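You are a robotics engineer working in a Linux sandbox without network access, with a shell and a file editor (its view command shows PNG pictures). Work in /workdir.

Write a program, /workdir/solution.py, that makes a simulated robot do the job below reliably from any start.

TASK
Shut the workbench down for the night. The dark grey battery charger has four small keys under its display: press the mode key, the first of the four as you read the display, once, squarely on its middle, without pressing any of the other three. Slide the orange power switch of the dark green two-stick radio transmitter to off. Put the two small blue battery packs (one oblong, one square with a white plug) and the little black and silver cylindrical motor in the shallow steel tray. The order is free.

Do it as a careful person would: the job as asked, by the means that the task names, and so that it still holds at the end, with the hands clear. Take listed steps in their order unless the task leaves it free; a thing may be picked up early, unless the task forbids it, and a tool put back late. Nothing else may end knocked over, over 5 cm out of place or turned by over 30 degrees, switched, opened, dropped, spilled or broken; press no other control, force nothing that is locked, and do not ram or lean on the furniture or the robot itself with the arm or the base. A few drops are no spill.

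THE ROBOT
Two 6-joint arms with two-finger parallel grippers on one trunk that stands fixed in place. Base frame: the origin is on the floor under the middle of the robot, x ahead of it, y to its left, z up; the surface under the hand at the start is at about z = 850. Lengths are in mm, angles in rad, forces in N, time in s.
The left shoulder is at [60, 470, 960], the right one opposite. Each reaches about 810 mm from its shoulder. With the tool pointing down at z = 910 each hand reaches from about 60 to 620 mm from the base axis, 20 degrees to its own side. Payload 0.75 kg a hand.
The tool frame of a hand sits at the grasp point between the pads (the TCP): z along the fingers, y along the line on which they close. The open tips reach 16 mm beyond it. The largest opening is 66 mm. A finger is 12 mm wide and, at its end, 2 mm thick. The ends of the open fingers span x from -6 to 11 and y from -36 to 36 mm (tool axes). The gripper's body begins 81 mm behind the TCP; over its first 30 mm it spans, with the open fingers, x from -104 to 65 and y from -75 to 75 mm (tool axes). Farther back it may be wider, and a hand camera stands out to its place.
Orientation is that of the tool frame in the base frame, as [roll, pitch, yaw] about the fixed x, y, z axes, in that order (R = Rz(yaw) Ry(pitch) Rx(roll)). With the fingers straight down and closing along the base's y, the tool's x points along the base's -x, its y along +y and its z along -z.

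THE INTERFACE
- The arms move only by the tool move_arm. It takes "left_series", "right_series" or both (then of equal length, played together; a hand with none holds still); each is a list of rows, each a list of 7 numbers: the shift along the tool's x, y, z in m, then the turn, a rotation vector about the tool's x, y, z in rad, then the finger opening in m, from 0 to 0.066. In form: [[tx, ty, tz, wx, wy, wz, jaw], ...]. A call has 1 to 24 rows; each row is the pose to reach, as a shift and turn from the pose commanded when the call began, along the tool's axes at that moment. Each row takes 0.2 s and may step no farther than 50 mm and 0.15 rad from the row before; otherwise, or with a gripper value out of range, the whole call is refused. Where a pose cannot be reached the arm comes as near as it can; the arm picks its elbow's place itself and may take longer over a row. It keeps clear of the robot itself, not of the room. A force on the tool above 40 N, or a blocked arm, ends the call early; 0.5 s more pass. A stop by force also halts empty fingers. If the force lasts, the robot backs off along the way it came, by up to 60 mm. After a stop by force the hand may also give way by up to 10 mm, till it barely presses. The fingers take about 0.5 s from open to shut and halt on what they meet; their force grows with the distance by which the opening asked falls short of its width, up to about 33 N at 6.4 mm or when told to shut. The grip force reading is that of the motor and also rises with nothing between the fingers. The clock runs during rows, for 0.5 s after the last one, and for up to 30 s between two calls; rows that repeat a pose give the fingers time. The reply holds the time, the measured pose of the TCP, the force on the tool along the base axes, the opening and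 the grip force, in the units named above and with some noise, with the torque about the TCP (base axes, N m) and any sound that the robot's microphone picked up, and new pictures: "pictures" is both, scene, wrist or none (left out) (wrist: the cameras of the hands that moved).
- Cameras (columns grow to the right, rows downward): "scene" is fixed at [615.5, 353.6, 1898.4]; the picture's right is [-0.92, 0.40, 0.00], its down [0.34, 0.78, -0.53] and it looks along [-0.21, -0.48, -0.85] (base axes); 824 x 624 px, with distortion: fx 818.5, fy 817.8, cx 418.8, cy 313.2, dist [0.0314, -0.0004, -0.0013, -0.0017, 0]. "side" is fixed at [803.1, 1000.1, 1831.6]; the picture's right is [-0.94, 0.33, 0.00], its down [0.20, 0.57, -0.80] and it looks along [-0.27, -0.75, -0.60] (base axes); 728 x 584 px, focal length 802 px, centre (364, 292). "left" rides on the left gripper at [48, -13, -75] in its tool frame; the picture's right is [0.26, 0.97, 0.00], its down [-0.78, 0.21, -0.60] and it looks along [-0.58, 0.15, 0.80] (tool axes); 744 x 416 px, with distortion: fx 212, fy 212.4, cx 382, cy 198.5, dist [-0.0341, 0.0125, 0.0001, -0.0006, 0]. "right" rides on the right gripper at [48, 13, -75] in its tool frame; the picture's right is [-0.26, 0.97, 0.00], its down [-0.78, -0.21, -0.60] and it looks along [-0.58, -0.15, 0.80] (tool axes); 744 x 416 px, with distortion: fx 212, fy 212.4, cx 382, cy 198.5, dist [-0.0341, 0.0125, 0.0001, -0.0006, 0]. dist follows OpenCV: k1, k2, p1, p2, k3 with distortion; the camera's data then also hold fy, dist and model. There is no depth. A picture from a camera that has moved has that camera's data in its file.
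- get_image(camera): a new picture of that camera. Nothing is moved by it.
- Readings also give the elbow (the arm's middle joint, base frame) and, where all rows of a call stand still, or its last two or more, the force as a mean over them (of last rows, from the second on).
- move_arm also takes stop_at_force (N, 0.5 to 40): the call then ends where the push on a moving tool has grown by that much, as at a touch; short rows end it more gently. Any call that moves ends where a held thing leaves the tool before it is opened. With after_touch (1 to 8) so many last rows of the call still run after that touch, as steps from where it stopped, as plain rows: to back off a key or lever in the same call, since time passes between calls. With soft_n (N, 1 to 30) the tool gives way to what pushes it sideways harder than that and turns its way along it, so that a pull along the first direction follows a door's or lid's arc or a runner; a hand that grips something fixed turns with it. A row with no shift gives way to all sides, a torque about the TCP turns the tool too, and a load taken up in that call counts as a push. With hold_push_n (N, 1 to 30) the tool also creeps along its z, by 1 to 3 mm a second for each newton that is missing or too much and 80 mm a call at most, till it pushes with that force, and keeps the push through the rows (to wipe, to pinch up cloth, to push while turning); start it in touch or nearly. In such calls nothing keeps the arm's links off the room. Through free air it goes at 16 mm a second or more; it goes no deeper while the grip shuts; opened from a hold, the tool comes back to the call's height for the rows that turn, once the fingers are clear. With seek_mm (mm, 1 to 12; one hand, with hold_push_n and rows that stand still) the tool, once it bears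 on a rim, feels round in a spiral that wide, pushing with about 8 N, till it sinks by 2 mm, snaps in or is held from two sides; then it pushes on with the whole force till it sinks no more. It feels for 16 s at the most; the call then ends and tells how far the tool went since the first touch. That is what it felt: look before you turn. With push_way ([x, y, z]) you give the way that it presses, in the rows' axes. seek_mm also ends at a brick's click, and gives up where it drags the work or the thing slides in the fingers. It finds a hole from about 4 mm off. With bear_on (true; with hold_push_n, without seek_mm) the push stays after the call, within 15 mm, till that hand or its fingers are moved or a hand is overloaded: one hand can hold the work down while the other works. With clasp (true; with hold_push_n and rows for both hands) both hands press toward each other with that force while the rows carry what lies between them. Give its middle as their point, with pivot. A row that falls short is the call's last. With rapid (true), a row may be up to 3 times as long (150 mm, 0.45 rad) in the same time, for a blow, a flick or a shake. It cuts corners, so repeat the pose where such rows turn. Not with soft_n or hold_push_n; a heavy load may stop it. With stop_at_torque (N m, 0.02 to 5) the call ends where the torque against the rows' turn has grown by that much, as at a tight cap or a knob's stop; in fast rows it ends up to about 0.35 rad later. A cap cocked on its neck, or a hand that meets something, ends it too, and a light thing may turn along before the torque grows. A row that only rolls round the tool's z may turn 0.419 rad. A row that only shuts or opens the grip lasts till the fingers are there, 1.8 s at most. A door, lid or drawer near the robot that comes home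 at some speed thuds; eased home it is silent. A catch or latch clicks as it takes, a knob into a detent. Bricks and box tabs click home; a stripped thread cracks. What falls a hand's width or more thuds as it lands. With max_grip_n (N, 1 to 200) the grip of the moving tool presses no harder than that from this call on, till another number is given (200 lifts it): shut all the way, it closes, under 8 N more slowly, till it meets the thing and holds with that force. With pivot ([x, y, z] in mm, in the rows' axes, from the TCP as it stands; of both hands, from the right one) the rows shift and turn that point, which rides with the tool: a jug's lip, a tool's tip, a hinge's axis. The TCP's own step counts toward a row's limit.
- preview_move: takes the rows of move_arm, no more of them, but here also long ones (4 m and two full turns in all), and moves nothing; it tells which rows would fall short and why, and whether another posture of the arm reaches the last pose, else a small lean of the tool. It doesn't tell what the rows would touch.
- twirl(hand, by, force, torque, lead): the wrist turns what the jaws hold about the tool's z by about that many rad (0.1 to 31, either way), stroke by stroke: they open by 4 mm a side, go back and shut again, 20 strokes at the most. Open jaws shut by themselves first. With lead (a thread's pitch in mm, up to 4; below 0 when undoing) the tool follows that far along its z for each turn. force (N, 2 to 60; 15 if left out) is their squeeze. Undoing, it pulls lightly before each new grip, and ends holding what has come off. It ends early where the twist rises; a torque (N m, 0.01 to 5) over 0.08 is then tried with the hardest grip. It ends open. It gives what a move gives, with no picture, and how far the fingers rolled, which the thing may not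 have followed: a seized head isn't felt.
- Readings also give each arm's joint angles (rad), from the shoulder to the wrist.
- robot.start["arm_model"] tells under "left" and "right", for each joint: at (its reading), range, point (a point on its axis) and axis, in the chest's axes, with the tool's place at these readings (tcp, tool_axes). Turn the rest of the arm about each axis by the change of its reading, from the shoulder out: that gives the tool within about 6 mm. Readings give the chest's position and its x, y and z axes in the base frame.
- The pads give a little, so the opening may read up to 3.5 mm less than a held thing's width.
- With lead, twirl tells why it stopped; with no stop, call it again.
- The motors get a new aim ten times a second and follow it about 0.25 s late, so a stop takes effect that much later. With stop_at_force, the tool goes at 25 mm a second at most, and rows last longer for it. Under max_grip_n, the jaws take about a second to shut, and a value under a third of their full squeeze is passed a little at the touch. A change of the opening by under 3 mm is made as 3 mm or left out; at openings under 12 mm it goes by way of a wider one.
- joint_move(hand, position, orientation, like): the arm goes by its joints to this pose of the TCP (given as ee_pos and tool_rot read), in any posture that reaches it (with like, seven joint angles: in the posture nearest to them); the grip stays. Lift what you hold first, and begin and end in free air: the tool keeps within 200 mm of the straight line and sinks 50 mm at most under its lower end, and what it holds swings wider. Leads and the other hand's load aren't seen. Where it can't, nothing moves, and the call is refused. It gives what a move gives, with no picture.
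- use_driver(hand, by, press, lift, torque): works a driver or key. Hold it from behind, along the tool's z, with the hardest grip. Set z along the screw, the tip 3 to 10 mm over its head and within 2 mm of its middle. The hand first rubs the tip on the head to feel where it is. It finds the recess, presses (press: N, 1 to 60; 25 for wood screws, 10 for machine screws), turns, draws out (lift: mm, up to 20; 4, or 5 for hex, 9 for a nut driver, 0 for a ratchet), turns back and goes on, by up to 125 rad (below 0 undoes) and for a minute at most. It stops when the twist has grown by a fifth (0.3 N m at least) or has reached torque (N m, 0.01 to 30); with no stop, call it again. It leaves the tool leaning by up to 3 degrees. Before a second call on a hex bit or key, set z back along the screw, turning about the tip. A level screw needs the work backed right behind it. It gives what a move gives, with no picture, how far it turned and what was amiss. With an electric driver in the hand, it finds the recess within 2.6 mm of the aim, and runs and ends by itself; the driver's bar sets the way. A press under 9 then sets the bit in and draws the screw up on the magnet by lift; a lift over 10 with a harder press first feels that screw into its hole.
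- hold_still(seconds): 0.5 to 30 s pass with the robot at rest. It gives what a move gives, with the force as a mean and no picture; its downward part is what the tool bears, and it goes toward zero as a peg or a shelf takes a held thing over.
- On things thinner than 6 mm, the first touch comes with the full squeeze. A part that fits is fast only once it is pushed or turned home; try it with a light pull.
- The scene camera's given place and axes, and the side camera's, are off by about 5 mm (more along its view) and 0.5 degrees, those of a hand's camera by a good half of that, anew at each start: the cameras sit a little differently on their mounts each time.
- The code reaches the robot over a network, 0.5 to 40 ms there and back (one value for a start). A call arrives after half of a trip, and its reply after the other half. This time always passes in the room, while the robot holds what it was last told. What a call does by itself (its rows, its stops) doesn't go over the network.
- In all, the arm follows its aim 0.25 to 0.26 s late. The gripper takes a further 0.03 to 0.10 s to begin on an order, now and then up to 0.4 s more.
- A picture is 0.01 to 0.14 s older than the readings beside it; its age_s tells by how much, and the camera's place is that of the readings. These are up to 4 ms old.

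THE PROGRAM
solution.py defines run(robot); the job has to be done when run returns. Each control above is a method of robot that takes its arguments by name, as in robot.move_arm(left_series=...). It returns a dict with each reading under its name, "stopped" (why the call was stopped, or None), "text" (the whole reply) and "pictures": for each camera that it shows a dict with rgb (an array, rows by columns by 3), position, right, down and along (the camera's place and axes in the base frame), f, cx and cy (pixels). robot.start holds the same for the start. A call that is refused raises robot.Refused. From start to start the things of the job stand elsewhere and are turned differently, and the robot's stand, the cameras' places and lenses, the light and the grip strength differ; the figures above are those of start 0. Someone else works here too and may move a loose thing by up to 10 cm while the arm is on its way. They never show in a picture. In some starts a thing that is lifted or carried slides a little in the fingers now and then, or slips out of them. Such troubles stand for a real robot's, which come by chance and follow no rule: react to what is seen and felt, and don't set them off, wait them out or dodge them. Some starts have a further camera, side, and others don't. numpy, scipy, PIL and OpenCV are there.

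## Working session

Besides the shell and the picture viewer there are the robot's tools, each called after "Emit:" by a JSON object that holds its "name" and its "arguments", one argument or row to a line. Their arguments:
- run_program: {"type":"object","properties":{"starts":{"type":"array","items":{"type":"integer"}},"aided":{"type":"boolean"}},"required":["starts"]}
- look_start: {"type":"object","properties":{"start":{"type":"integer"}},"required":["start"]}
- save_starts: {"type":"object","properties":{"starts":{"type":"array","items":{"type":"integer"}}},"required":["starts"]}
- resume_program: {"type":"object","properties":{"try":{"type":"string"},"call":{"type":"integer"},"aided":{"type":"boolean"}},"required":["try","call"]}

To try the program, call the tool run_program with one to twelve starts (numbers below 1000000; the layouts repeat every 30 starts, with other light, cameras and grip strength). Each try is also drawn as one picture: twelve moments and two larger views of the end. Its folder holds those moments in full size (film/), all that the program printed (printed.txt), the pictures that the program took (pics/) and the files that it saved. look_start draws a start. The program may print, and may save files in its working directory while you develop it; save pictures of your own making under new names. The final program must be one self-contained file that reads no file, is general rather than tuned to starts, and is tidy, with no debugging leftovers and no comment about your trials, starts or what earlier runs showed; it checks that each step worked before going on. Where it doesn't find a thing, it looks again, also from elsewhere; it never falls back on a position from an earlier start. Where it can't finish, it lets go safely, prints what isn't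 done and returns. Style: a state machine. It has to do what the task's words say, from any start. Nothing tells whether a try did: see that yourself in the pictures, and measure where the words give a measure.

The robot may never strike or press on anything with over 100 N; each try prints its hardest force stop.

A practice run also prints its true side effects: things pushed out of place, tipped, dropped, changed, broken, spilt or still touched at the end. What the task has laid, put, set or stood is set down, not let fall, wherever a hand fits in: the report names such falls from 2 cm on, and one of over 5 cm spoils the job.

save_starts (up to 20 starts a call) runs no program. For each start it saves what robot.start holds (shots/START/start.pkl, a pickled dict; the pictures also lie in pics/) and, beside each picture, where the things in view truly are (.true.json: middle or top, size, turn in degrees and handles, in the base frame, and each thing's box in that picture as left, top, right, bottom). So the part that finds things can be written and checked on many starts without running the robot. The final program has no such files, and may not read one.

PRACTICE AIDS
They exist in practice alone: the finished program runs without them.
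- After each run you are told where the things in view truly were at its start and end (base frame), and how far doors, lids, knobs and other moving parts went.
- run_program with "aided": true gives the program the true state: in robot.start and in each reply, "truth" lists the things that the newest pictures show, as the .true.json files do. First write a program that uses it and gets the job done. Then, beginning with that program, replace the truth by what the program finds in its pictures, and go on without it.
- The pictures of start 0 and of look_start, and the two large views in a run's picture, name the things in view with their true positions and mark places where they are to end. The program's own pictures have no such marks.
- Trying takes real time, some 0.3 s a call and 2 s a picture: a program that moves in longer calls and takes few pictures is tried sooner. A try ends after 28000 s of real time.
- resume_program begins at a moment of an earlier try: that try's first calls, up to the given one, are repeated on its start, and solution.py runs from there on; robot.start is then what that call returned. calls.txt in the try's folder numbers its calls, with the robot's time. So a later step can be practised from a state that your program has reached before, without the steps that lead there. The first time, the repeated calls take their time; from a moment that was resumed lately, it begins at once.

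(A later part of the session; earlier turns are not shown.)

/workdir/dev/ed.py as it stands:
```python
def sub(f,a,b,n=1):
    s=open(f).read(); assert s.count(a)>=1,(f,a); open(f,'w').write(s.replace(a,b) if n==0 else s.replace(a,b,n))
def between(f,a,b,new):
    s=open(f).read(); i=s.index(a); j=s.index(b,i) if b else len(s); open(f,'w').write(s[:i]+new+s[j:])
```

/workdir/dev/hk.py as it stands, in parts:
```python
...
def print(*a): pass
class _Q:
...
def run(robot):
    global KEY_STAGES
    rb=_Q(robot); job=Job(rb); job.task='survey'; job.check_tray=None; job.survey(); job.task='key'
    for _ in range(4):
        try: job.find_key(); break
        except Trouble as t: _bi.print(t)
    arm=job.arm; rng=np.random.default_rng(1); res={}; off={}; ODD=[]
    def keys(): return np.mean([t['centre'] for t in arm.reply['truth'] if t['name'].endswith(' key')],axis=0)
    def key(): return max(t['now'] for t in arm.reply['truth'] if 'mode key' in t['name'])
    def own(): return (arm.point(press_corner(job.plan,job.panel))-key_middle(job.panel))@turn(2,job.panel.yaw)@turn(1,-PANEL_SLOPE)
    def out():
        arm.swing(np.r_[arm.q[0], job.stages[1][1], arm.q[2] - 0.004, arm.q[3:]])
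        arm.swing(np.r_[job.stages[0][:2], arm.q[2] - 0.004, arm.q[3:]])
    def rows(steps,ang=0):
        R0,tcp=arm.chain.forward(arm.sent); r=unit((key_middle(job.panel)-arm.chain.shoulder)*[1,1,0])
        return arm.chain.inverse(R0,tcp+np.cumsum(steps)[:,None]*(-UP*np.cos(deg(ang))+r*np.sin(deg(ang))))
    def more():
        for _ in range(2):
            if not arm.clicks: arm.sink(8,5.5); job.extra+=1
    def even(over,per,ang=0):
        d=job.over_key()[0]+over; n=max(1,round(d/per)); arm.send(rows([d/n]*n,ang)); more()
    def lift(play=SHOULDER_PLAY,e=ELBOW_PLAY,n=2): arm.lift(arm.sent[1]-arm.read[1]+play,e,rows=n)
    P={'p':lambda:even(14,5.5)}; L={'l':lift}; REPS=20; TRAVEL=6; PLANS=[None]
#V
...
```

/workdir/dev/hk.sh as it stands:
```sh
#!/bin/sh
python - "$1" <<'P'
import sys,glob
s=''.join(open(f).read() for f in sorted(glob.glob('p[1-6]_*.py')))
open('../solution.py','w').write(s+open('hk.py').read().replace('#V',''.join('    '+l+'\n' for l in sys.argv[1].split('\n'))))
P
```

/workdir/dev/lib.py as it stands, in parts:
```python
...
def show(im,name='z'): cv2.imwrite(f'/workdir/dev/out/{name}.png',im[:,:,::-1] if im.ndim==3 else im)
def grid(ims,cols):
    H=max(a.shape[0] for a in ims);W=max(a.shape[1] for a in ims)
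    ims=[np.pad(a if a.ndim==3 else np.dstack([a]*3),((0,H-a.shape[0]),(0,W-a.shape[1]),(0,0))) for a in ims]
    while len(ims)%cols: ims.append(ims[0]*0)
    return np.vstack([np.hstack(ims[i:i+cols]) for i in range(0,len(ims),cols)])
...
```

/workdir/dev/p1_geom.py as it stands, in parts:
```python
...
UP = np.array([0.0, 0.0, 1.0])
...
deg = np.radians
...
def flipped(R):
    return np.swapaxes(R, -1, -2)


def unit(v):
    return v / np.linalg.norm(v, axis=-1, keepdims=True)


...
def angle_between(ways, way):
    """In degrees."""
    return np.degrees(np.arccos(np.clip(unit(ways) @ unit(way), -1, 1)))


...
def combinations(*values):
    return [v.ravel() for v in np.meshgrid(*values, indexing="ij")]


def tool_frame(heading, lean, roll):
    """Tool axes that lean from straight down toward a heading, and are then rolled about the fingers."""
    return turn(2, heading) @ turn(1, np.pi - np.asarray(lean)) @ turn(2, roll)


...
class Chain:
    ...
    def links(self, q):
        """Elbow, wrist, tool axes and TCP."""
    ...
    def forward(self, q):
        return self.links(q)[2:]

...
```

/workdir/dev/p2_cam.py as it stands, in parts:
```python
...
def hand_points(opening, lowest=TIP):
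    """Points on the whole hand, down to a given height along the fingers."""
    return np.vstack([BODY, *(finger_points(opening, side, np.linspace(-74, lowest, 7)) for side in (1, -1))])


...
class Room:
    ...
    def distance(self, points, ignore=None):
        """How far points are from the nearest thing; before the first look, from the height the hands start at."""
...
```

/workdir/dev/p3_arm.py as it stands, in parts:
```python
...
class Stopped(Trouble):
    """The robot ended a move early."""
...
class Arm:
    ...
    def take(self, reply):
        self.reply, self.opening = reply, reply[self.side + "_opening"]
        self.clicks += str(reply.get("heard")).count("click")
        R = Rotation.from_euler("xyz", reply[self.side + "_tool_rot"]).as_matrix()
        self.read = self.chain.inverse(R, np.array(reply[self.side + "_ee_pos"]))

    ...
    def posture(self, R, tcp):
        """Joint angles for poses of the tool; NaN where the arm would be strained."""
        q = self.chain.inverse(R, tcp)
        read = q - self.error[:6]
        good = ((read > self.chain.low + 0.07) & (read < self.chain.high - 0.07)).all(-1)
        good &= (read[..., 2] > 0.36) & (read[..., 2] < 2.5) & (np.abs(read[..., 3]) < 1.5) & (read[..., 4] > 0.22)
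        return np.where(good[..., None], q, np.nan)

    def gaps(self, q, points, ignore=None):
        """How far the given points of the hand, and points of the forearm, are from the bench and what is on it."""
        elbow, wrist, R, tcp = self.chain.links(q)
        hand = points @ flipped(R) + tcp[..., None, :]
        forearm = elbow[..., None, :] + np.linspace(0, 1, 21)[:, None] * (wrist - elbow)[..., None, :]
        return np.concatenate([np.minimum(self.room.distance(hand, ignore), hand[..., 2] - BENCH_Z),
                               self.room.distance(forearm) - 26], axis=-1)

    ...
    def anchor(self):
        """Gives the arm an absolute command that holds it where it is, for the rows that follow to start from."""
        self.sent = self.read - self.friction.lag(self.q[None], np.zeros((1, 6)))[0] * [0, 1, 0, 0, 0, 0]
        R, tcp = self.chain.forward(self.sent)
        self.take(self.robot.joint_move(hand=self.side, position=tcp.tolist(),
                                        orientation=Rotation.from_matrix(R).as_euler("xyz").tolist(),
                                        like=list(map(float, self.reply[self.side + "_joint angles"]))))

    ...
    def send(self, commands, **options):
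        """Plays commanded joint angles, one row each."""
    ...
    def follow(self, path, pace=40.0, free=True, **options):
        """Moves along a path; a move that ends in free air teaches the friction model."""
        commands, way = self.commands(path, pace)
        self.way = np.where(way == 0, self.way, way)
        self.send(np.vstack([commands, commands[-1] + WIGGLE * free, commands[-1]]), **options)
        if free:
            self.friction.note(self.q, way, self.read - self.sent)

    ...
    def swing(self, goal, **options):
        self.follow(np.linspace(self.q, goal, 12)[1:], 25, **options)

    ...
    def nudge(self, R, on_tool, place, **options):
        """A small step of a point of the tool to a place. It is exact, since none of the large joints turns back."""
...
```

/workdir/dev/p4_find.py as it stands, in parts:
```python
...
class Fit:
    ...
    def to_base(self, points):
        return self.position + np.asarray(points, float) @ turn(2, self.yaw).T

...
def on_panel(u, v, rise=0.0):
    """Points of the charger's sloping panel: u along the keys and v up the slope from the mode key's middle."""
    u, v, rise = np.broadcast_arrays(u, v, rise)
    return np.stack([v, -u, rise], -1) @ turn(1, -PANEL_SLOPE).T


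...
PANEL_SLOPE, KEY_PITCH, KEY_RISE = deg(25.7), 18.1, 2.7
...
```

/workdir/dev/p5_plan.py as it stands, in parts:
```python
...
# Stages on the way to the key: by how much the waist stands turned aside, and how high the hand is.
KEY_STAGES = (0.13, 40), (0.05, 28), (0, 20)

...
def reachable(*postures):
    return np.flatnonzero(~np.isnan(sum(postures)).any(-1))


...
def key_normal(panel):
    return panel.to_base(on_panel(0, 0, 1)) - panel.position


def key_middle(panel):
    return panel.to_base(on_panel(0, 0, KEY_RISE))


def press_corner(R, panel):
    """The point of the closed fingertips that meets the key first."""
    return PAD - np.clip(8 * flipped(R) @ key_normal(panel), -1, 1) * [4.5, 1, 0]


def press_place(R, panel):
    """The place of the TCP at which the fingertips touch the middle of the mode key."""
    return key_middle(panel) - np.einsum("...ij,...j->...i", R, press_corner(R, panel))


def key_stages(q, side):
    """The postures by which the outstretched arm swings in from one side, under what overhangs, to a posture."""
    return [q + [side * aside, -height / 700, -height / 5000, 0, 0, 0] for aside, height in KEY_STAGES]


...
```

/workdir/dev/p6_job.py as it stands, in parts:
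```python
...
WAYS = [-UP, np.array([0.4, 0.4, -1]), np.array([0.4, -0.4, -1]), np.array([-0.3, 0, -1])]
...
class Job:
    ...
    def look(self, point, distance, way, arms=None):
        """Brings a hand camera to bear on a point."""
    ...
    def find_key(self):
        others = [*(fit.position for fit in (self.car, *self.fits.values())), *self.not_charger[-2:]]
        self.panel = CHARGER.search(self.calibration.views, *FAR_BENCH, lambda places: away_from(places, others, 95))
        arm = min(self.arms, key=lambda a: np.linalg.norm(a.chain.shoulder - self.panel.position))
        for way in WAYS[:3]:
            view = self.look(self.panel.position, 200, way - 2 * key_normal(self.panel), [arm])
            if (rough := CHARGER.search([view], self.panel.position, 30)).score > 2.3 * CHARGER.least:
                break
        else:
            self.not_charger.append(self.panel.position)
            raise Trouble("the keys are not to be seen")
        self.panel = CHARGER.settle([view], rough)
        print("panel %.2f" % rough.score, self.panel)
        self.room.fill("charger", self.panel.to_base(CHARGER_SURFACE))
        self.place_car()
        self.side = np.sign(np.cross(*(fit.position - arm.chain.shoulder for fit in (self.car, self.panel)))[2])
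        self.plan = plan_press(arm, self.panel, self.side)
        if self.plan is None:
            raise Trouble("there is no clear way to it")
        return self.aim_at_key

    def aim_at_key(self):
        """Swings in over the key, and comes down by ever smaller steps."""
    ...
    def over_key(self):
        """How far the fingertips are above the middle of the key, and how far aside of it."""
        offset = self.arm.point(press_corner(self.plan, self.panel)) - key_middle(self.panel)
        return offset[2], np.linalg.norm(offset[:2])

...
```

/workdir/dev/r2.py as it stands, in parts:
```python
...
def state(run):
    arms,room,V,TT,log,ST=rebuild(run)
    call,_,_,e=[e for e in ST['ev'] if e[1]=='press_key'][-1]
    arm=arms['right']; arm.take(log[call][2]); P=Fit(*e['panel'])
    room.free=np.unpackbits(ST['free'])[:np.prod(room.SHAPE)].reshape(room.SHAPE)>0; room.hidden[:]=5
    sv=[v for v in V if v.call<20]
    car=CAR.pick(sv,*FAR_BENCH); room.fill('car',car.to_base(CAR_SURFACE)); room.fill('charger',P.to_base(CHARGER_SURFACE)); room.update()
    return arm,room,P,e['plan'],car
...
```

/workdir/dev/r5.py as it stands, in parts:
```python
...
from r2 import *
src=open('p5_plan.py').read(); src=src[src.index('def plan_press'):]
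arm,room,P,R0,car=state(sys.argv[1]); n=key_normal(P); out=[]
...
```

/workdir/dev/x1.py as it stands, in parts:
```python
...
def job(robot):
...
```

Emit:
{"name": "run_program", "arguments": {
  "starts": [24,29,23],
  "aided": true
}}

```text
start 24: the program ran to its end; ended at 867 s after 481 calls; force stops 0; side effects: none; picture: runs/052_start24/film.png
truly, at the start (base frame, mm): charger mode key middle [759.0, -262.0, 883.0], slid to -0.0 (shut 0.0, open 1.0); radio power switch middle [406.0, 118.0, 892.0], slid to 10.0 (shut 0.0, open 10.0); flat battery pack middle [330.0, -182.0, 856.0], turned -130.0 degrees; steel parts tray top [420.0, -112.0, 852.0], turned -90.0 degrees; small battery pack middle [332.0, -31.0, 855.0], turned 18.0 degrees; brushless motor middle [453.0, -248.0, 858.0], turned -65.0 degrees; charger minus key middle [761.0, -280.0, 883.0], slid to -0.0 (shut 0.0, open 1.0); charger plus key middle [764.0, -298.0, 883.0], slid to -0.0 (shut 0.0, open 1.0); charger start key middle [766.0, -315.0, 883.0], slid to -0.0 (shut 0.0, open 1.0); steering stick middle [434.0, 72.0, 913.0], turned to 0.0 degrees (shut 0.0, open 25.0); throttle stick middle [434.0, 164.0, 913.0], turned to -0.0 degrees (shut 0.0, open 25.0); radio transmitter middle [434.0, 118.0, 869.0], turned -90.0 degrees; steel parts tray middle [420.0, -112.0, 860.0], turned -90.0 degrees; front right wheel middle [581.0, -330.0, 966.0], turned to -0.0 degrees (shut 0.0, open 360.0); right steering knuckle middle [581.0, -340.0, 963.0], turned to 0.0 degrees (shut 0.0, open 28.0); steering tie rod middle [566.0, -382.0, 957.0], turned to -0.0 degrees (shut 0.0, open 30.0)
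truly, at the end (base frame, mm): charger mode key middle [759.0, -239.0, 883.0], slid to -0.0 (shut 0.0, open 1.0); radio power switch middle [406.0, 118.0, 892.0], slid to 10.0 (shut 0.0, open 10.0); flat battery pack middle [330.0, -182.0, 856.0], turned -130.0 degrees; steel parts tray top [420.0, -112.0, 852.0], turned -90.0 degrees; small battery pack middle [332.0, -31.0, 855.0], turned 18.0 degrees; brushless motor middle [453.0, -248.0, 858.0], turned -65.0 degrees; charger minus key middle [759.0, -257.0, 883.0], slid to -0.0 (shut 0.0, open 1.0); charger plus key middle [758.0, -275.0, 883.0], slid to -0.0 (shut 0.0, open 1.0); charger start key middle [758.0, -293.0, 883.0], slid to -0.0 (shut 0.0, open 1.0); large battery pack middle [790.0, -139.0, 863.0], turned 118.0 degrees; pack wire middle [829.0, -181.0, 884.0]; pack wire middle [834.0, -179.0, 880.0]; balance plug guard middle [837.0, -172.0, 858.0], turned -98.0 degrees; three-pin crimp housing middle [834.0, -191.0, 857.0], turned 61.0 degrees; battery charger middle [803.0, -266.0, 881.0], turned 134.0 degrees; large pack plug middle [874.0, -149.0, 886.0], turned -118.0 degrees
truly, parts that move: charger mode key slides from 0 (shut) to 1 (open) mm: -0 at the start, -0 to 1.2 on the way, -0 at the end; radio power switch slides from 0 (shut) to 10 (open) mm: 10 at the start, 10 to 10 on the way, 10 at the end; charger minus key slides from 0 (shut) to 1 (open) mm: -0 at the start, -0 to -0 on the way, -0 at the end; charger plus key slides from 0 (shut) to 1 (open) mm: -0 at the start, -0 to -0 on the way, -0 at the end; charger start key slides from 0 (shut) to 1 (open) mm: -0 at the start, -0 to -0 on the way, -0 at the end; steering stick turns from 0 (shut) to 25 (open) degrees: 0 at the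 start, 0 to 0 on the way, 0 at the end; throttle stick turns from 0 (shut) to 25 (open) degrees: -0 at the start, -0 to -0 on the way, -0 at the end; front right wheel turns from 0 (shut) to 360 (open) degrees: -0 at the start, -0 to -0 on the way, -0 at the end
[  45.7  -37.6   63.8 -109.9   65.2  -39.7] [ 25.5 -56.9 -78.2] [ 762.3 -253.4  880.9] 8 0.34
L l {0: 33, 1: 6} [12.7] [2.]
aim {'x0': 1}
p {'1': 39} [ 6.2  0.3 -0.4 -2.5  1.2] [1.8 0.6 0.7 0.3 0. ]
p l 1/1 h6.7 k1.2; p l 1/1 h2.9 k1.2; p l 1/1 h7.0 k1.2; p l 1/1 h6.1 k1.2; p l 1/1 h7.2 k1.2; p l 1/1 h5.3 k1.2

start 29: the program crashed; ended at 132 s after 33 calls; force stops 0; side effects: none; picture: runs/052_start29/film.png
truly, at the start (base frame, mm): charger mode key middle [759.0, -212.0, 883.0], slid to -0.0 (shut 0.0, open 1.0); radio power switch middle [406.0, 47.0, 892.0], slid to 10.0 (shut 0.0, open 10.0); flat battery pack middle [291.0, -100.0, 856.0], turned 66.0 degrees; steel parts tray top [420.0, -183.0, 852.0], turned -90.0 degrees; small battery pack middle [253.0, -220.0, 855.0], turned 172.0 degrees; brushless motor middle [519.0, -255.0, 858.0], turned 39.0 degrees; charger minus key middle [761.0, -230.0, 883.0], slid to -0.0 (shut 0.0, open 1.0); charger plus key middle [764.0, -248.0, 883.0], slid to -0.0 (shut 0.0, open 1.0); charger start key middle [766.0, -265.0, 883.0], slid to -0.0 (shut 0.0, open 1.0); steel parts tray middle [420.0, -183.0, 860.0], turned -90.0 degrees; steering stick middle [434.0, 1.0, 913.0], turned to 0.0 degrees (shut 0.0, open 25.0); front right wheel middle [581.0, -280.0, 966.0], turned to -0.0 degrees (shut 0.0, open 360.0); pickup body shell middle [689.0, 455.0, 888.0], turned -90.0 degrees; radio transmitter middle [434.0, 47.0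, 869.0], turned -90.0 degrees; front left wheel middle [581.0, -382.0, 938.0], turned to -0.0 degrees (shut 0.0, open 360.0); throttle stick middle [434.0, 93.0, 913.0], turned to -0.0 degrees (shut 0.0, open 25.0)
truly, at the end (base frame, mm): charger mode key middle [759.0, -212.0, 883.0], slid to -0.0 (shut 0.0, open 1.0); radio power switch middle [406.0, 47.0, 892.0], slid to 10.0 (shut 0.0, open 10.0); flat battery pack middle [291.0, -100.0, 856.0], turned 66.0 degrees; steel parts tray top [420.0, -183.0, 852.0], turned -90.0 degrees; small battery pack middle [253.0, -220.0, 855.0], turned 172.0 degrees; brushless motor middle [519.0, -255.0, 858.0], turned 39.0 degrees; charger minus key middle [761.0, -230.0, 883.0], slid to -0.0 (shut 0.0, open 1.0); charger plus key middle [764.0, -248.0, 883.0], slid to -0.0 (shut 0.0, open 1.0); battery charger middle [806.0, -232.0, 881.0], turned 154.0 degrees; pack wire middle [829.0, -131.0, 884.0]; rear right wheel middle [736.0, -280.0, 966.0], turned to -0.0 degrees (shut 0.0, open 360.0); large battery pack middle [790.0, -89.0, 863.0], turned 118.0 degrees; pack wire middle [834.0, -129.0, 880.0]; cream pack plug middle [690.0, -258.0, 1009.0], turned 96.0 degrees; crawler battery socket middle [682.0, -293.0, 948.0], turned 90.0 degrees; balance plug guard middle [837.0, -122.0, 858.0], turned -98.0 degrees
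truly, parts that move: charger mode key slides from 0 (shut) to 1 (open) mm: -0 at the start, -0 to -0 on the way, -0 at the end; radio power switch slides from 0 (shut) to 10 (open) mm: 10 at the start, 10 to 10 on the way, 10 at the end; charger minus key slides from 0 (shut) to 1 (open) mm: -0 at the start, -0 to -0 on the way, -0 at the end; charger plus key slides from 0 (shut) to 1 (open) mm: -0 at the start, -0 to -0 on the way, -0 at the end; charger start key slides from 0 (shut) to 1 (open) mm: -0 at the start, -0 to -0 on the way, -0 at the end; steering stick turns from 0 (shut) to 25 (open) degrees: 0 at the start, 0 to 0 on the way, 0 at the end; front right wheel turns from 0 (shut) to 360 (open) degrees: -0 at the start, -0 to -0 on the way, -0 at the end; front left wheel turns from 0 (shut) to 360 (open) degrees: -0 at the start, -0 to -0 on the way, -0 at the end
Traceback (most recent call last):
  File "solution.py", line 1621, in run
    nxt=job.aim_at_key(); sight,travel=job.sight_panel,arm.travel
  File "solution.py", line 1545, in aim_at_key
    self.sight_panel(arm.view())
    ~~~~~~~~~~~~~~~~^^^^^^^^^^^^
  File "solution.py", line 1514, in sight_panel
    raise Trouble("the keys are not to be seen from close by")
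<run_path>.Trouble: the keys are not to be seen from close by

start 23: the program crashed; ended at 138 s after 35 calls; force stops 0; side effects: none; picture: runs/052_start23/film.png
truly, at the start (base frame, mm): charger mode key middle [809.0, -312.0, 883.0], slid to -0.0 (shut 0.0, open 1.0); radio power switch middle [390.0, 130.0, 892.0], slid to 10.0 (shut 0.0, open 10.0); flat battery pack middle [301.0, -251.0, 856.0], turned 25.0 degrees; steel parts tray top [404.0, -100.0, 852.0], turned -90.0 degrees; small battery pack middle [320.0, -60.0, 855.0], turned 166.0 degrees; brushless motor middle [432.0, -285.0, 858.0], turned -80.0 degrees; charger minus key middle [811.0, -330.0, 883.0], slid to -0.0 (shut 0.0, open 1.0); charger plus key middle [814.0, -348.0, 883.0], slid to -0.0 (shut 0.0, open 1.0); charger start key middle [816.0, -365.0, 883.0], slid to -0.0 (shut 0.0, open 1.0); steering stick middle [418.0, 84.0, 913.0], turned to 0.0 degrees (shut 0.0, open 25.0); throttle stick middle [418.0, 176.0, 913.0], turned to -0.0 degrees (shut 0.0, open 25.0); radio transmitter middle [418.0, 130.0, 869.0], turned -90.0 degrees; steel parts tray middle [404.0, -100.0, 860.0], turned -90.0 degrees; front right wheel middle [631.0, -380.0, 966.0], turned to -0.0 degrees (shut 0.0, open 360.0); cleaning brush middle [564.0, 200.0, 867.0], turned -10.0 degrees; front left wheel middle [631.0, -482.0, 938.0], turned to -0.0 degrees (shut 0.0, open 360.0)
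truly, at the end (base frame, mm): charger mode key middle [809.0, -312.0, 883.0], slid to -0.0 (shut 0.0, open 1.0); radio power switch middle [390.0, 130.0, 892.0], slid to 10.0 (shut 0.0, open 10.0); flat battery pack middle [301.0, -251.0, 856.0], turned 25.0 degrees; steel parts tray top [404.0, -100.0, 852.0], turned -90.0 degrees; small battery pack middle [320.0, -60.0, 855.0], turned 166.0 degrees; brushless motor middle [432.0, -285.0, 858.0], turned -80.0 degrees; charger minus key middle [811.0, -330.0, 883.0], slid to -0.0 (shut 0.0, open 1.0); charger plus key middle [814.0, -348.0, 883.0], slid to -0.0 (shut 0.0, open 1.0); battery charger middle [856.0, -332.0, 881.0], turned 154.0 degrees; pack wire middle [879.0, -231.0, 884.0]; pack wire middle [884.0, -229.0, 880.0]; rear right wheel middle [786.0, -380.0, 966.0], turned to -0.0 degrees (shut 0.0, open 360.0); large battery pack middle [840.0, -189.0, 863.0], turned 118.0 degrees; three-pin crimp housing middle [884.0, -241.0, 856.0], turned 63.0 degrees; balance plug guard middle [887.0, -222.0, 858.0], turned -98.0 degrees; cream pack plug middle [740.0, -358.0, 1009.0], turned 96.0 degrees
truly, parts that move: charger mode key slides from 0 (shut) to 1 (open) mm: -0 at the start, -0 to -0 on the way, -0 at the end; radio power switch slides from 0 (shut) to 10 (open) mm: 10 at the start, 10 to 10 on the way, 10 at the end; charger minus key slides from 0 (shut) to 1 (open) mm: -0 at the start, -0 to -0 on the way, -0 at the end; charger plus key slides from 0 (shut) to 1 (open) mm: -0 at the start, -0 to -0 on the way, -0 at the end; charger start key slides from 0 (shut) to 1 (open) mm: -0 at the start, -0 to -0 on the way, -0 at the end; steering stick turns from 0 (shut) to 25 (open) degrees: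 0 at the start, 0 to 0 on the way, 0 at the end; throttle stick turns from 0 (shut) to 25 (open) degrees: -0 at the start, -0 to -0 on the way, -0 at the end; front right wheel turns from 0 (shut) to 360 (open) degrees: -0 at the start, -0 to -0 on the way, -0 at the end
Traceback (most recent call last):
  File "solution.py", line 1621, in run
    nxt=job.aim_at_key(); sight,travel=job.sight_panel,arm.travel
  File "solution.py", line 1545, in aim_at_key
    self.sight_panel(arm.view())
    ~~~~~~~~~~~~~~~~^^^^^^^^^^^^
  File "solution.py", line 1514, in sight_panel
    raise Trouble("the keys are not to be seen from close by")
<run_path>.Trouble: the keys are not to be seen from close by
```

```bash
cd /workdir/dev; ls ../runs/052_start29/pics | tail -8; ls ../runs/052_start23/pics | tail -8;  ls ../runs/052_start24/pics | tail -8; python - <<'E'
import glob,cv2,numpy as np
from lib import show,grid
ims=[]
for r in ('29','23','24'):
    for f in sorted(glob.glob(f'/workdir/runs/052_start{r}/pics/*right.png'))[-2:]:
        ims.append(cv2.imread(f)[:,:,::-1].copy())
show(grid(ims,2))
E
```

```text
036_right.json
036_right.png
038_right.json
038_right.png
039_right.json
039_right.png
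047_right.json
047_right.png
041_right.json
041_right.png
042_right.json
042_right.png
044_right.json
044_right.png
052_right.json
052_right.png
041_right.json
041_right.png
043_right.json
043_right.png
051_right.json
051_right.png
052_right.json
052_right.png
```

View /workdir/dev/out/z.png

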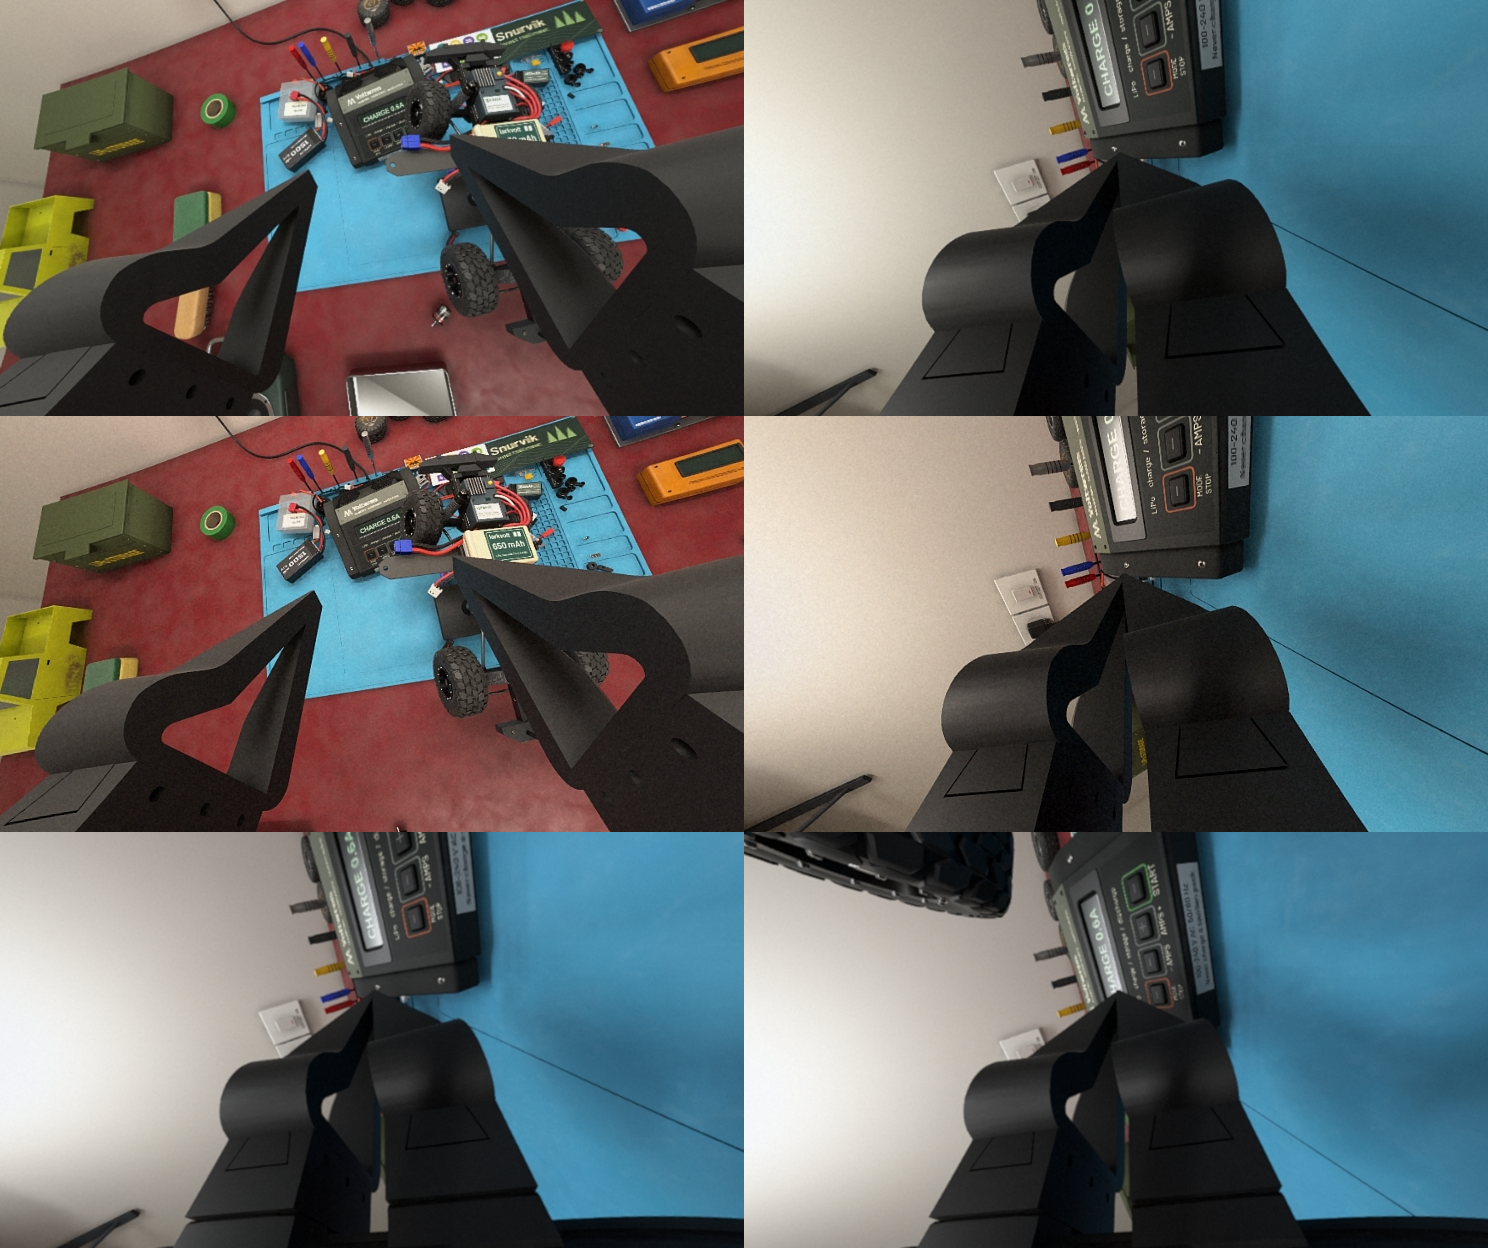

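```bash
cd /workdir/dev; cat > e1.py <<'E'
from ed import *
sub('p5_plan.py','(0.13, 40), (0.05, 28), (0, 20)','(0.13, 42), (0.01, 30), (0, 18)')
sub('p6_job.py','''        for way in WAYS[:3]:
            view = self.look(self.panel.position, 200, way - 2 * key_normal(self.panel), [arm])''','''        past_car = unit((self.car.position - self.panel.position) * [0, 1, 0])
        for way in WAYS[:3]:
            middle = self.panel.to_base(on_panel(1.5 * KEY_PITCH, 0))
            view = self.look(middle, 200, way - 2 * key_normal(self.panel) + 1.2 * past_car, [arm])''')
s=open('hk.py').read()
i=s.index("    nxt=job.aim_at_key(); sight")
s=s[:i]+'''    nxt=job.aim_at_key()
    def mode(): return np.array([t['centre'] for t in arm.reply['truth'] if 'mode key' in t['name']][0])
    def yaw(): d=keys()-mode(); return np.arctan2(d[1],d[0])
    def again():
        R=job.plan; corner=press_corner(R,job.panel)
        for _ in range(4):
            if job.over_key()[0]>11: break
            arm.lift(0.012,0.004)
        h=job.over_key()[0]; q=arm.posture(R,press_place(R,job.panel))
        if job.over_key()[1]>9 or np.abs(q-arm.q)[2:].max()>0.15:
            job.stages=key_stages(q,job.side); arm.swing(job.stages[1]+[0.02,0,-0.005,0,0,0]); arm.swing(job.stages[1]); arm.nudge(R,corner,key_middle(job.panel)+18*UP)
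        else:
            arm.way[0]=0; arm.follow(np.linspace(arm.q,arm.q+[0,max(h-9,3)/700,0.004,0,0,0],4)[1:],8)
        for _ in range(8):
            height, miss = job.over_key()
            if arm.clicks or height < 4 or (height < 9 and miss < 0.8): break
            arm.nudge(R, corner, key_middle(job.panel) + max(0.65 * height, 6) * UP)
    _bi.print(arm.q*100,key_normal(job.panel)@job.plan*100,job.panel.position,'%.0f %.2f'%(np.degrees(job.panel.yaw),job.panel.score))
    k0,p0,y0=mode(),job.panel.position.copy(),job.panel.yaw-yaw(); n=0
    for rep in range(REPS):
        if np.linalg.norm((mode()-k0)[:2])>25: _bi.print('drift'); break
        for name,f in P.items():
            st='aim'; lv=list(L)[(n+rep)%len(L)]
            try:
                if n:
                    job.panel.position=p0+(mode()-k0)*[1,1,0]; job.panel.yaw=y0+yaw(); arm.clicks=0; again()
                n+=1; h,m=job.over_key(); job.extra=0; st='press'; m0=mode(); job.before=arm.sent.copy()
                if m<2 and not arm.clicks:
                    f(); c=arm.clicks; o=own(); k=key(); m1=mode(); arm.clicks=0; st='lift '+lv; L[lv](); h1=job.over_key()[0]
                    res.setdefault(name,[]).append('%d%s'%(c,'+'*job.extra)); res.setdefault('L '+lv,[]).append(arm.clicks)
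                    off.setdefault(name,[]).append([h,*o,k,*(m1-m0)[:2]]); off.setdefault('L '+lv,[]).append([h1,*(mode()-m1)[:2]])
                    if c>1 or arm.clicks: ODD.append('%s %s %d/%d h%.1f k%.1f'%(name,lv,c,arm.clicks,h,k))
                else:
                    res.setdefault('aim',[]).append('x%d'%arm.clicks); lift()
            except Stopped:
                n+=1; res.setdefault('stops',[]).append(st)
                for _ in range(3):
                    try: lift(); break
                    except Stopped: pass
    for k,v in sorted(res.items()): _bi.print(k,dict(Counter(v)),*([f(off[k],axis=0) for f in (np.mean,np.std)] if k in off else []))
    _bi.print('; '.join(ODD[:12]))
'''
s=s.replace("    P={'p'","""    def unload(play,e,wrist=True,rapid=False):
        c=arm.sent.copy(); c[1]=arm.read[1]-play; c[2]=arm.read[2]-e
        if wrist: c[3:]=arm.read[3:]
        if not rapid: return arm.send([c])
        (R0,t0),(R1,t1)=arm.chain.forward(arm.sent),arm.chain.forward(c)
        row=np.r_[(t1-t0)@R0/1000,Rotation.from_matrix(R0.T@R1).as_rotvec(),0].tolist()
        arm.take(robot.move_arm(right_series=[row,row],rapid=True,pictures='none')); arm.sent=c
        if arm.reply['stopped']: arm.anchor(); raise Stopped('x')
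    P={'p'""")
open('hk.py','w').write(s)
E
python e1.py; ./hk.sh 'REPS=80
L={"cur":lift,"u":lambda:unload(0.065,0.012,False),"uw":lambda:unload(0.065,0.012),"rap":lambda:unload(0.085,0.015,False,True)}'
```

```text
(no output)
```

Emit:
{"name": "run_program", "arguments": {
  "starts": [24,29],
  "aided": true
}}

```text
start 24: the program ran to its end; ended at 744 s after 537 calls; force stops 0; side effects: none; picture: runs/053_start24/film.png
truly, at the start (base frame, mm): charger mode key middle [759.0, -262.0, 883.0], slid to -0.0 (shut 0.0, open 1.0); radio power switch middle [406.0, 118.0, 892.0], slid to 10.0 (shut 0.0, open 10.0); flat battery pack middle [330.0, -182.0, 856.0], turned -130.0 degrees; steel parts tray top [420.0, -112.0, 852.0], turned -90.0 degrees; small battery pack middle [332.0, -31.0, 855.0], turned 18.0 degrees; brushless motor middle [453.0, -248.0, 858.0], turned -65.0 degrees; charger minus key middle [761.0, -280.0, 883.0], slid to -0.0 (shut 0.0, open 1.0); charger plus key middle [764.0, -298.0, 883.0], slid to -0.0 (shut 0.0, open 1.0); charger start key middle [766.0, -315.0, 883.0], slid to -0.0 (shut 0.0, open 1.0); steering stick middle [434.0, 72.0, 913.0], turned to 0.0 degrees (shut 0.0, open 25.0); throttle stick middle [434.0, 164.0, 913.0], turned to -0.0 degrees (shut 0.0, open 25.0); radio transmitter middle [434.0, 118.0, 869.0], turned -90.0 degrees; steel parts tray middle [420.0, -112.0, 860.0], turned -90.0 degrees; front right wheel middle [581.0, -330.0, 966.0], turned to -0.0 degrees (shut 0.0, open 360.0); right steering knuckle middle [581.0, -340.0, 963.0], turned to 0.0 degrees (shut 0.0, open 28.0); steering tie rod middle [566.0, -382.0, 957.0], turned to -0.0 degrees (shut 0.0, open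 30.0)
truly, at the end (base frame, mm): charger mode key middle [759.0, -262.0, 883.0], slid to -0.0 (shut 0.0, open 1.0); radio power switch middle [406.0, 118.0, 892.0], slid to 10.0 (shut 0.0, open 10.0); flat battery pack middle [330.0, -182.0, 856.0], turned -130.0 degrees; steel parts tray top [420.0, -112.0, 852.0], turned -90.0 degrees; small battery pack middle [332.0, -31.0, 855.0], turned 18.0 degrees; brushless motor middle [453.0, -248.0, 858.0], turned -65.0 degrees; charger minus key middle [762.0, -280.0, 883.0], slid to -0.0 (shut 0.0, open 1.0); charger plus key middle [764.0, -297.0, 883.0], slid to -0.0 (shut 0.0, open 1.0); charger start key middle [767.0, -315.0, 883.0], slid to -0.0 (shut 0.0, open 1.0); battery charger middle [807.0, -282.0, 881.0], turned 146.0 degrees; rear right wheel middle [736.0, -330.0, 966.0], turned to -0.0 degrees (shut 0.0, open 360.0); pack wire middle [829.0, -181.0, 884.0]; crawler battery socket middle [682.0, -343.0, 948.0], turned 90.0 degrees; banana plug middle [786.0, -362.0, 868.0], turned 103.0 degrees; pack wire middle [834.0, -179.0, 880.0]; three-pin crimp housing middle [834.0, -191.0, 856.0], turned 63.0 degrees
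truly, parts that move: charger mode key slides from 0 (shut) to 1 (open) mm: -0 at the start, -0 to 1.2 on the way, -0 at the end; radio power switch slides from 0 (shut) to 10 (open) mm: 10 at the start, 10 to 10 on the way, 10 at the end; charger minus key slides from 0 (shut) to 1 (open) mm: -0 at the start, -0 to -0 on the way, -0 at the end; charger plus key slides from 0 (shut) to 1 (open) mm: -0 at the start, -0 to -0 on the way, -0 at the end; charger start key slides from 0 (shut) to 1 (open) mm: -0 at the start, -0 to -0 on the way, -0 at the end; steering stick turns from 0 (shut) to 25 (open) degrees: 0 at the start, 0 to 0 on the way, 0 at the end; throttle stick turns from 0 (shut) to 25 (open) degrees: -0 at the start, -0 to -0 on the way, -0 at the end; front right wheel turns from 0 (shut) to 360 (open) degrees: -0 at the start, -0 to -0 on the way, -0 at the end
[  46.   -34.5   56.4 -100.7   71.3  -30. ] [ 16.4 -58.  -79.8] [ 762.5 -254.   880.9] 9 0.31
L cur {0: 38, 1: 1} [18.2 -0.2  0. ] [2.  0.4 0. ]
L uw {0: 38} [ 8.1 -0.2  0. ] [1.9 0.4 0. ]
aim {'x0': 3}
p {'1': 67, '0++': 2, '1++': 8} [ 4.9  0.5 -0.1 -1.4  1.2  0.2  0. ] [1.5 0.8 0.8 0.3 0.2 0.4 0. ]
p cur 1/1 h3.5 k1.2

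start 29: the program ran to its end; ended at 833 s after 630 calls; force stops 7, the hardest at 40 N; side effects: none; picture: runs/053_start29/film.png
truly, at the start (base frame, mm): charger mode key middle [759.0, -212.0, 883.0], slid to -0.0 (shut 0.0, open 1.0); radio power switch middle [406.0, 47.0, 892.0], slid to 10.0 (shut 0.0, open 10.0); flat battery pack middle [291.0, -100.0, 856.0], turned 66.0 degrees; steel parts tray top [420.0, -183.0, 852.0], turned -90.0 degrees; small battery pack middle [253.0, -220.0, 855.0], turned 172.0 degrees; brushless motor middle [519.0, -255.0, 858.0], turned 39.0 degrees; charger minus key middle [761.0, -230.0, 883.0], slid to -0.0 (shut 0.0, open 1.0); charger plus key middle [764.0, -248.0, 883.0], slid to -0.0 (shut 0.0, open 1.0); charger start key middle [766.0, -265.0, 883.0], slid to -0.0 (shut 0.0, open 1.0); steel parts tray middle [420.0, -183.0, 860.0], turned -90.0 degrees; steering stick middle [434.0, 1.0, 913.0], turned to 0.0 degrees (shut 0.0, open 25.0); front right wheel middle [581.0, -280.0, 966.0], turned to -0.0 degrees (shut 0.0, open 360.0); pickup body shell middle [689.0, 455.0, 888.0], turned -90.0 degrees; radio transmitter middle [434.0, 47.0, 869.0], turned -90.0 degrees; front left wheel middle [581.0, -382.0, 938.0], turned to -0.0 degrees (shut 0.0, open 360.0); throttle stick middle [434.0, 93.0, 913.0], turned to -0.0 degrees (shut 0.0, open 25.0)
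truly, at the end (base frame, mm): charger mode key middle [765.0, -207.0, 883.0], slid to -0.0 (shut 0.0, open 1.0); radio power switch middle [406.0, 47.0, 892.0], slid to 10.0 (shut 0.0, open 10.0); flat battery pack middle [291.0, -100.0, 856.0], turned 66.0 degrees; steel parts tray top [420.0, -183.0, 852.0], turned -90.0 degrees; small battery pack middle [253.0, -220.0, 855.0], turned 172.0 degrees; brushless motor middle [519.0, -255.0, 858.0], turned 39.0 degrees; charger minus key middle [767.0, -225.0, 883.0], slid to -0.0 (shut 0.0, open 1.0); charger plus key middle [769.0, -243.0, 883.0], slid to -0.0 (shut 0.0, open 1.0); charger start key middle [770.0, -261.0, 883.0], slid to -0.0 (shut 0.0, open 1.0); battery charger middle [812.0, -229.0, 881.0], turned 126.0 degrees; rear right wheel middle [736.0, -280.0, 966.0], turned to -0.0 degrees (shut 0.0, open 360.0); pack wire middle [829.0, -131.0, 884.0]; pack wire middle [834.0, -129.0, 880.0]; balance plug guard middle [837.0, -122.0, 858.0], turned -98.0 degrees; crawler battery socket middle [682.0, -293.0, 948.0], turned 90.0 degrees; large battery pack middle [790.0, -89.0, 863.0], turned 118.0 degrees
truly, parts that move: charger mode key slides from 0 (shut) to 1 (open) mm: -0 at the start, -0 to 1.2 on the way, -0 at the end; radio power switch slides from 0 (shut) to 10 (open) mm: 10 at the start, 10 to 10 on the way, 10 at the end; charger minus key slides from 0 (shut) to 1 (open) mm: -0 at the start, -0 to -0 on the way, -0 at the end; charger plus key slides from 0 (shut) to 1 (open) mm: -0 at the start, -0 to -0 on the way, -0 at the end; charger start key slides from 0 (shut) to 1 (open) mm: -0 at the start, -0 to -0 on the way, -0 at the end; steering stick turns from 0 (shut) to 25 (open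) degrees: 0 at the start, 0 to 0 on the way, 0 at the end; front right wheel turns from 0 (shut) to 360 (open) degrees: -0 at the start, -0 to -0 on the way, -0 at the end; front left wheel turns from 0 (shut) to 360 (open) degrees: -0 at the start, -0 to -0 on the way, -0 at the end
[  50.2  -32.1   56.  -113.4   62.8  -38.6] [ 23.  -59.7 -76.9] [ 763.8 -213.8  881.2] 8 0.37
L cur {0: 16, 1: 1} [15.3  0.1  0. ] [3.1 0.5 0. ]
L rap {0: 18} [24.8 -0.1  0. ] [3.4 0.3 0. ]
L u {0: 18} [ 7.4 -0.1  0.1] [3.5 0.6 0.2]
L uw {0: 12} [7.8 0.  0. ] [3.5 0.  0. ]
aim {'x0': 8}
p {'1': 31, '0++': 34} [5.4 2.5 0.8 1.6 0.4 0.1 0. ] [2.1 1.5 1.4 2.1 0.5 0.3 0.2]
stops {'press': 6, 'lift uw': 1}
p cur 1/1 h7.6 k1.2
```

```bash
cd /workdir/dev; cat > t1.py <<'E'
from r2 import *
for run in sys.argv[1:]:
    arm,room,P,R0,car=state(run); n=key_normal(P); side=1
    R=tool_frame(*combinations(P.yaw+deg(np.arange(-45,46,3)),deg(np.arange(30,75,2)),deg(np.arange(-180,180,6))))
    R=R[(np.abs(R[...,0]@n)>0.12)&(angle_between(R[...,2],-n)<48)]
    print(run)
    for op in (0,24,44):
        s=-np.sign(R[...,1]@n); tcp=press_place(R,P)-R[...,1]*(s*op/2)[:,None]
        q=arm.posture(R,tcp); k=reachable(q); q=q[k]; H=hand_points(op,-40)
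        _,_,Rr,t=arm.chain.links(q); low=((H@flipped(Rr))[...,2]+t[:,None,2]).min(1)-850
        good=low>10; k,q,low=k[good],q[good],low[good]
        g=np.min([arm.gaps(x,H).min(1) for x in (q,*key_stages(q,side))],axis=0); ny=np.abs(R[k,:,1]@n); out=[]
        for m in (0,.3,.4,.5):
            sc=np.where(ny>=m,np.minimum(g,low-8),-99); i=sc.argmax()
            out.append('low%d g%d b%.2f %s'%(low[i],g[i],q[i,2],(n@R[k[i]]*100).round().astype(int)))
        print('  ',op,' | '.join(out))
E
python t1.py 050_start23 050_start24 050_start29 051_start27
```

```text
050_start23
   0 low16 g11 b0.40 [-66 -16 -74] | low15 g10 b0.36 [ 19 -56 -81] | low15 g10 b0.36 [ 19 -56 -81] | low15 g10 b0.36 [ 19 -56 -81]
   24 low16 g9 b0.42 [-66 -18 -73] | low17 g8 b0.40 [ 49 -45 -74] | low17 g8 b0.40 [ 49 -45 -74] | low15 g8 b0.45 [ 13 -66 -74]
   44 low21 g12 b0.40 [-63   4 -78] | low17 g13 b0.41 [ 16 -71 -69] | low17 g13 b0.41 [ 16 -71 -69] | low17 g13 b0.41 [ 16 -71 -69]
050_start24
   0 low22 g13 b0.44 [-63 -13 -76] | low21 g16 b0.37 [ 20 -56 -81] | low21 g16 b0.37 [ 20 -56 -81] | low21 g16 b0.37 [ 20 -56 -81]
   24 low21 g14 b0.35 [-65 -17 -74] | low21 g16 b0.36 [ 54 -40 -74] | low21 g16 b0.36 [ 54 -40 -74] | low22 g12 b0.42 [ 13 -63 -76]
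   44 low26 g15 b0.39 [-62   4 -78] | low22 g14 b0.42 [ 53 -43 -73] | low22 g14 b0.42 [ 53 -43 -73] | low21 g14 b0.36 [ 22 -69 -69]
050_start29
   0 low16 g8 b0.37 [ 19 -56 -81] | low16 g8 b0.37 [ 19 -56 -81] | low16 g8 b0.37 [ 19 -56 -81] | low16 g8 b0.37 [ 19 -56 -81]
   24 low17 g7 b0.39 [-66 -18 -73] | low14 g7 b0.44 [ 20 -64 -74] | low14 g7 b0.44 [ 20 -64 -74] | low14 g7 b0.44 [ 20 -64 -74]
   44 low22 g11 b0.40 [-63   4 -78] | low17 g9 b0.38 [ 16 -71 -69] | low17 g9 b0.38 [ 16 -71 -69] | low17 g9 b0.38 [ 16 -71 -69]
051_start27
   0 low24 g15 b0.84 [-70 -23 -67] | low22 g13 b0.80 [ 31 -63 -72] | low22 g13 b0.80 [ 31 -63 -72] | low22 g13 b0.80 [ 31 -63 -72]
   24 low25 g13 b0.82 [ 31 -68 -67] | low25 g13 b0.82 [ 31 -68 -67] | low25 g13 b0.82 [ 31 -68 -67] | low25 g13 b0.82 [ 31 -68 -67]
   44 low19 g11 b0.67 [ 71 -13 -69] | low30 g9 b0.72 [ 65 -37 -67] | low31 g7 b0.73 [ 60 -43 -67] | low32 g7 b0.79 [ 23 -70 -67]
```

```bash
cd /workdir/dev; cat > e1.py <<'E'
from ed import *
sub('hk.py',"job.before=arm.sent.copy()","g0=gaps()")
sub('hk.py',"lv=list(L)[(n+rep)%len(L)]","lv=list(L)[rep%len(L)]")
sub('hk.py',"m1=mode(); arm.clicks=0;","m1=mode(); GAP.append('%d%s:%s>%s'%(c,'+'*job.extra,g0,gaps())); arm.clicks=0;")
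sub('hk.py',"    def again():","""    GAP=[]; H=hand_points(0,-40)
    def gaps():
        R,t=arm.chain.forward(arm.q); p=H@R.T+t; g=arm.gaps(arm.q,H)
        return '%d,%d,%d'%(p[:,2].min()-850,job.room.distance(p).min(),g[len(H):].min())
    def again():""")
s=open('hk.py').read()+"    if SHOW: _bi.print(*GAP[:SHOW])\n"
open('hk.py','w').write(s.replace("PLANS=[None]","SHOW=0"))
E
python e1.py; ./hk.sh 'REPS=30; SHOW=30
L={"uw":lambda:unload(0.075,0.012)}'
```

```text
(no output)
```

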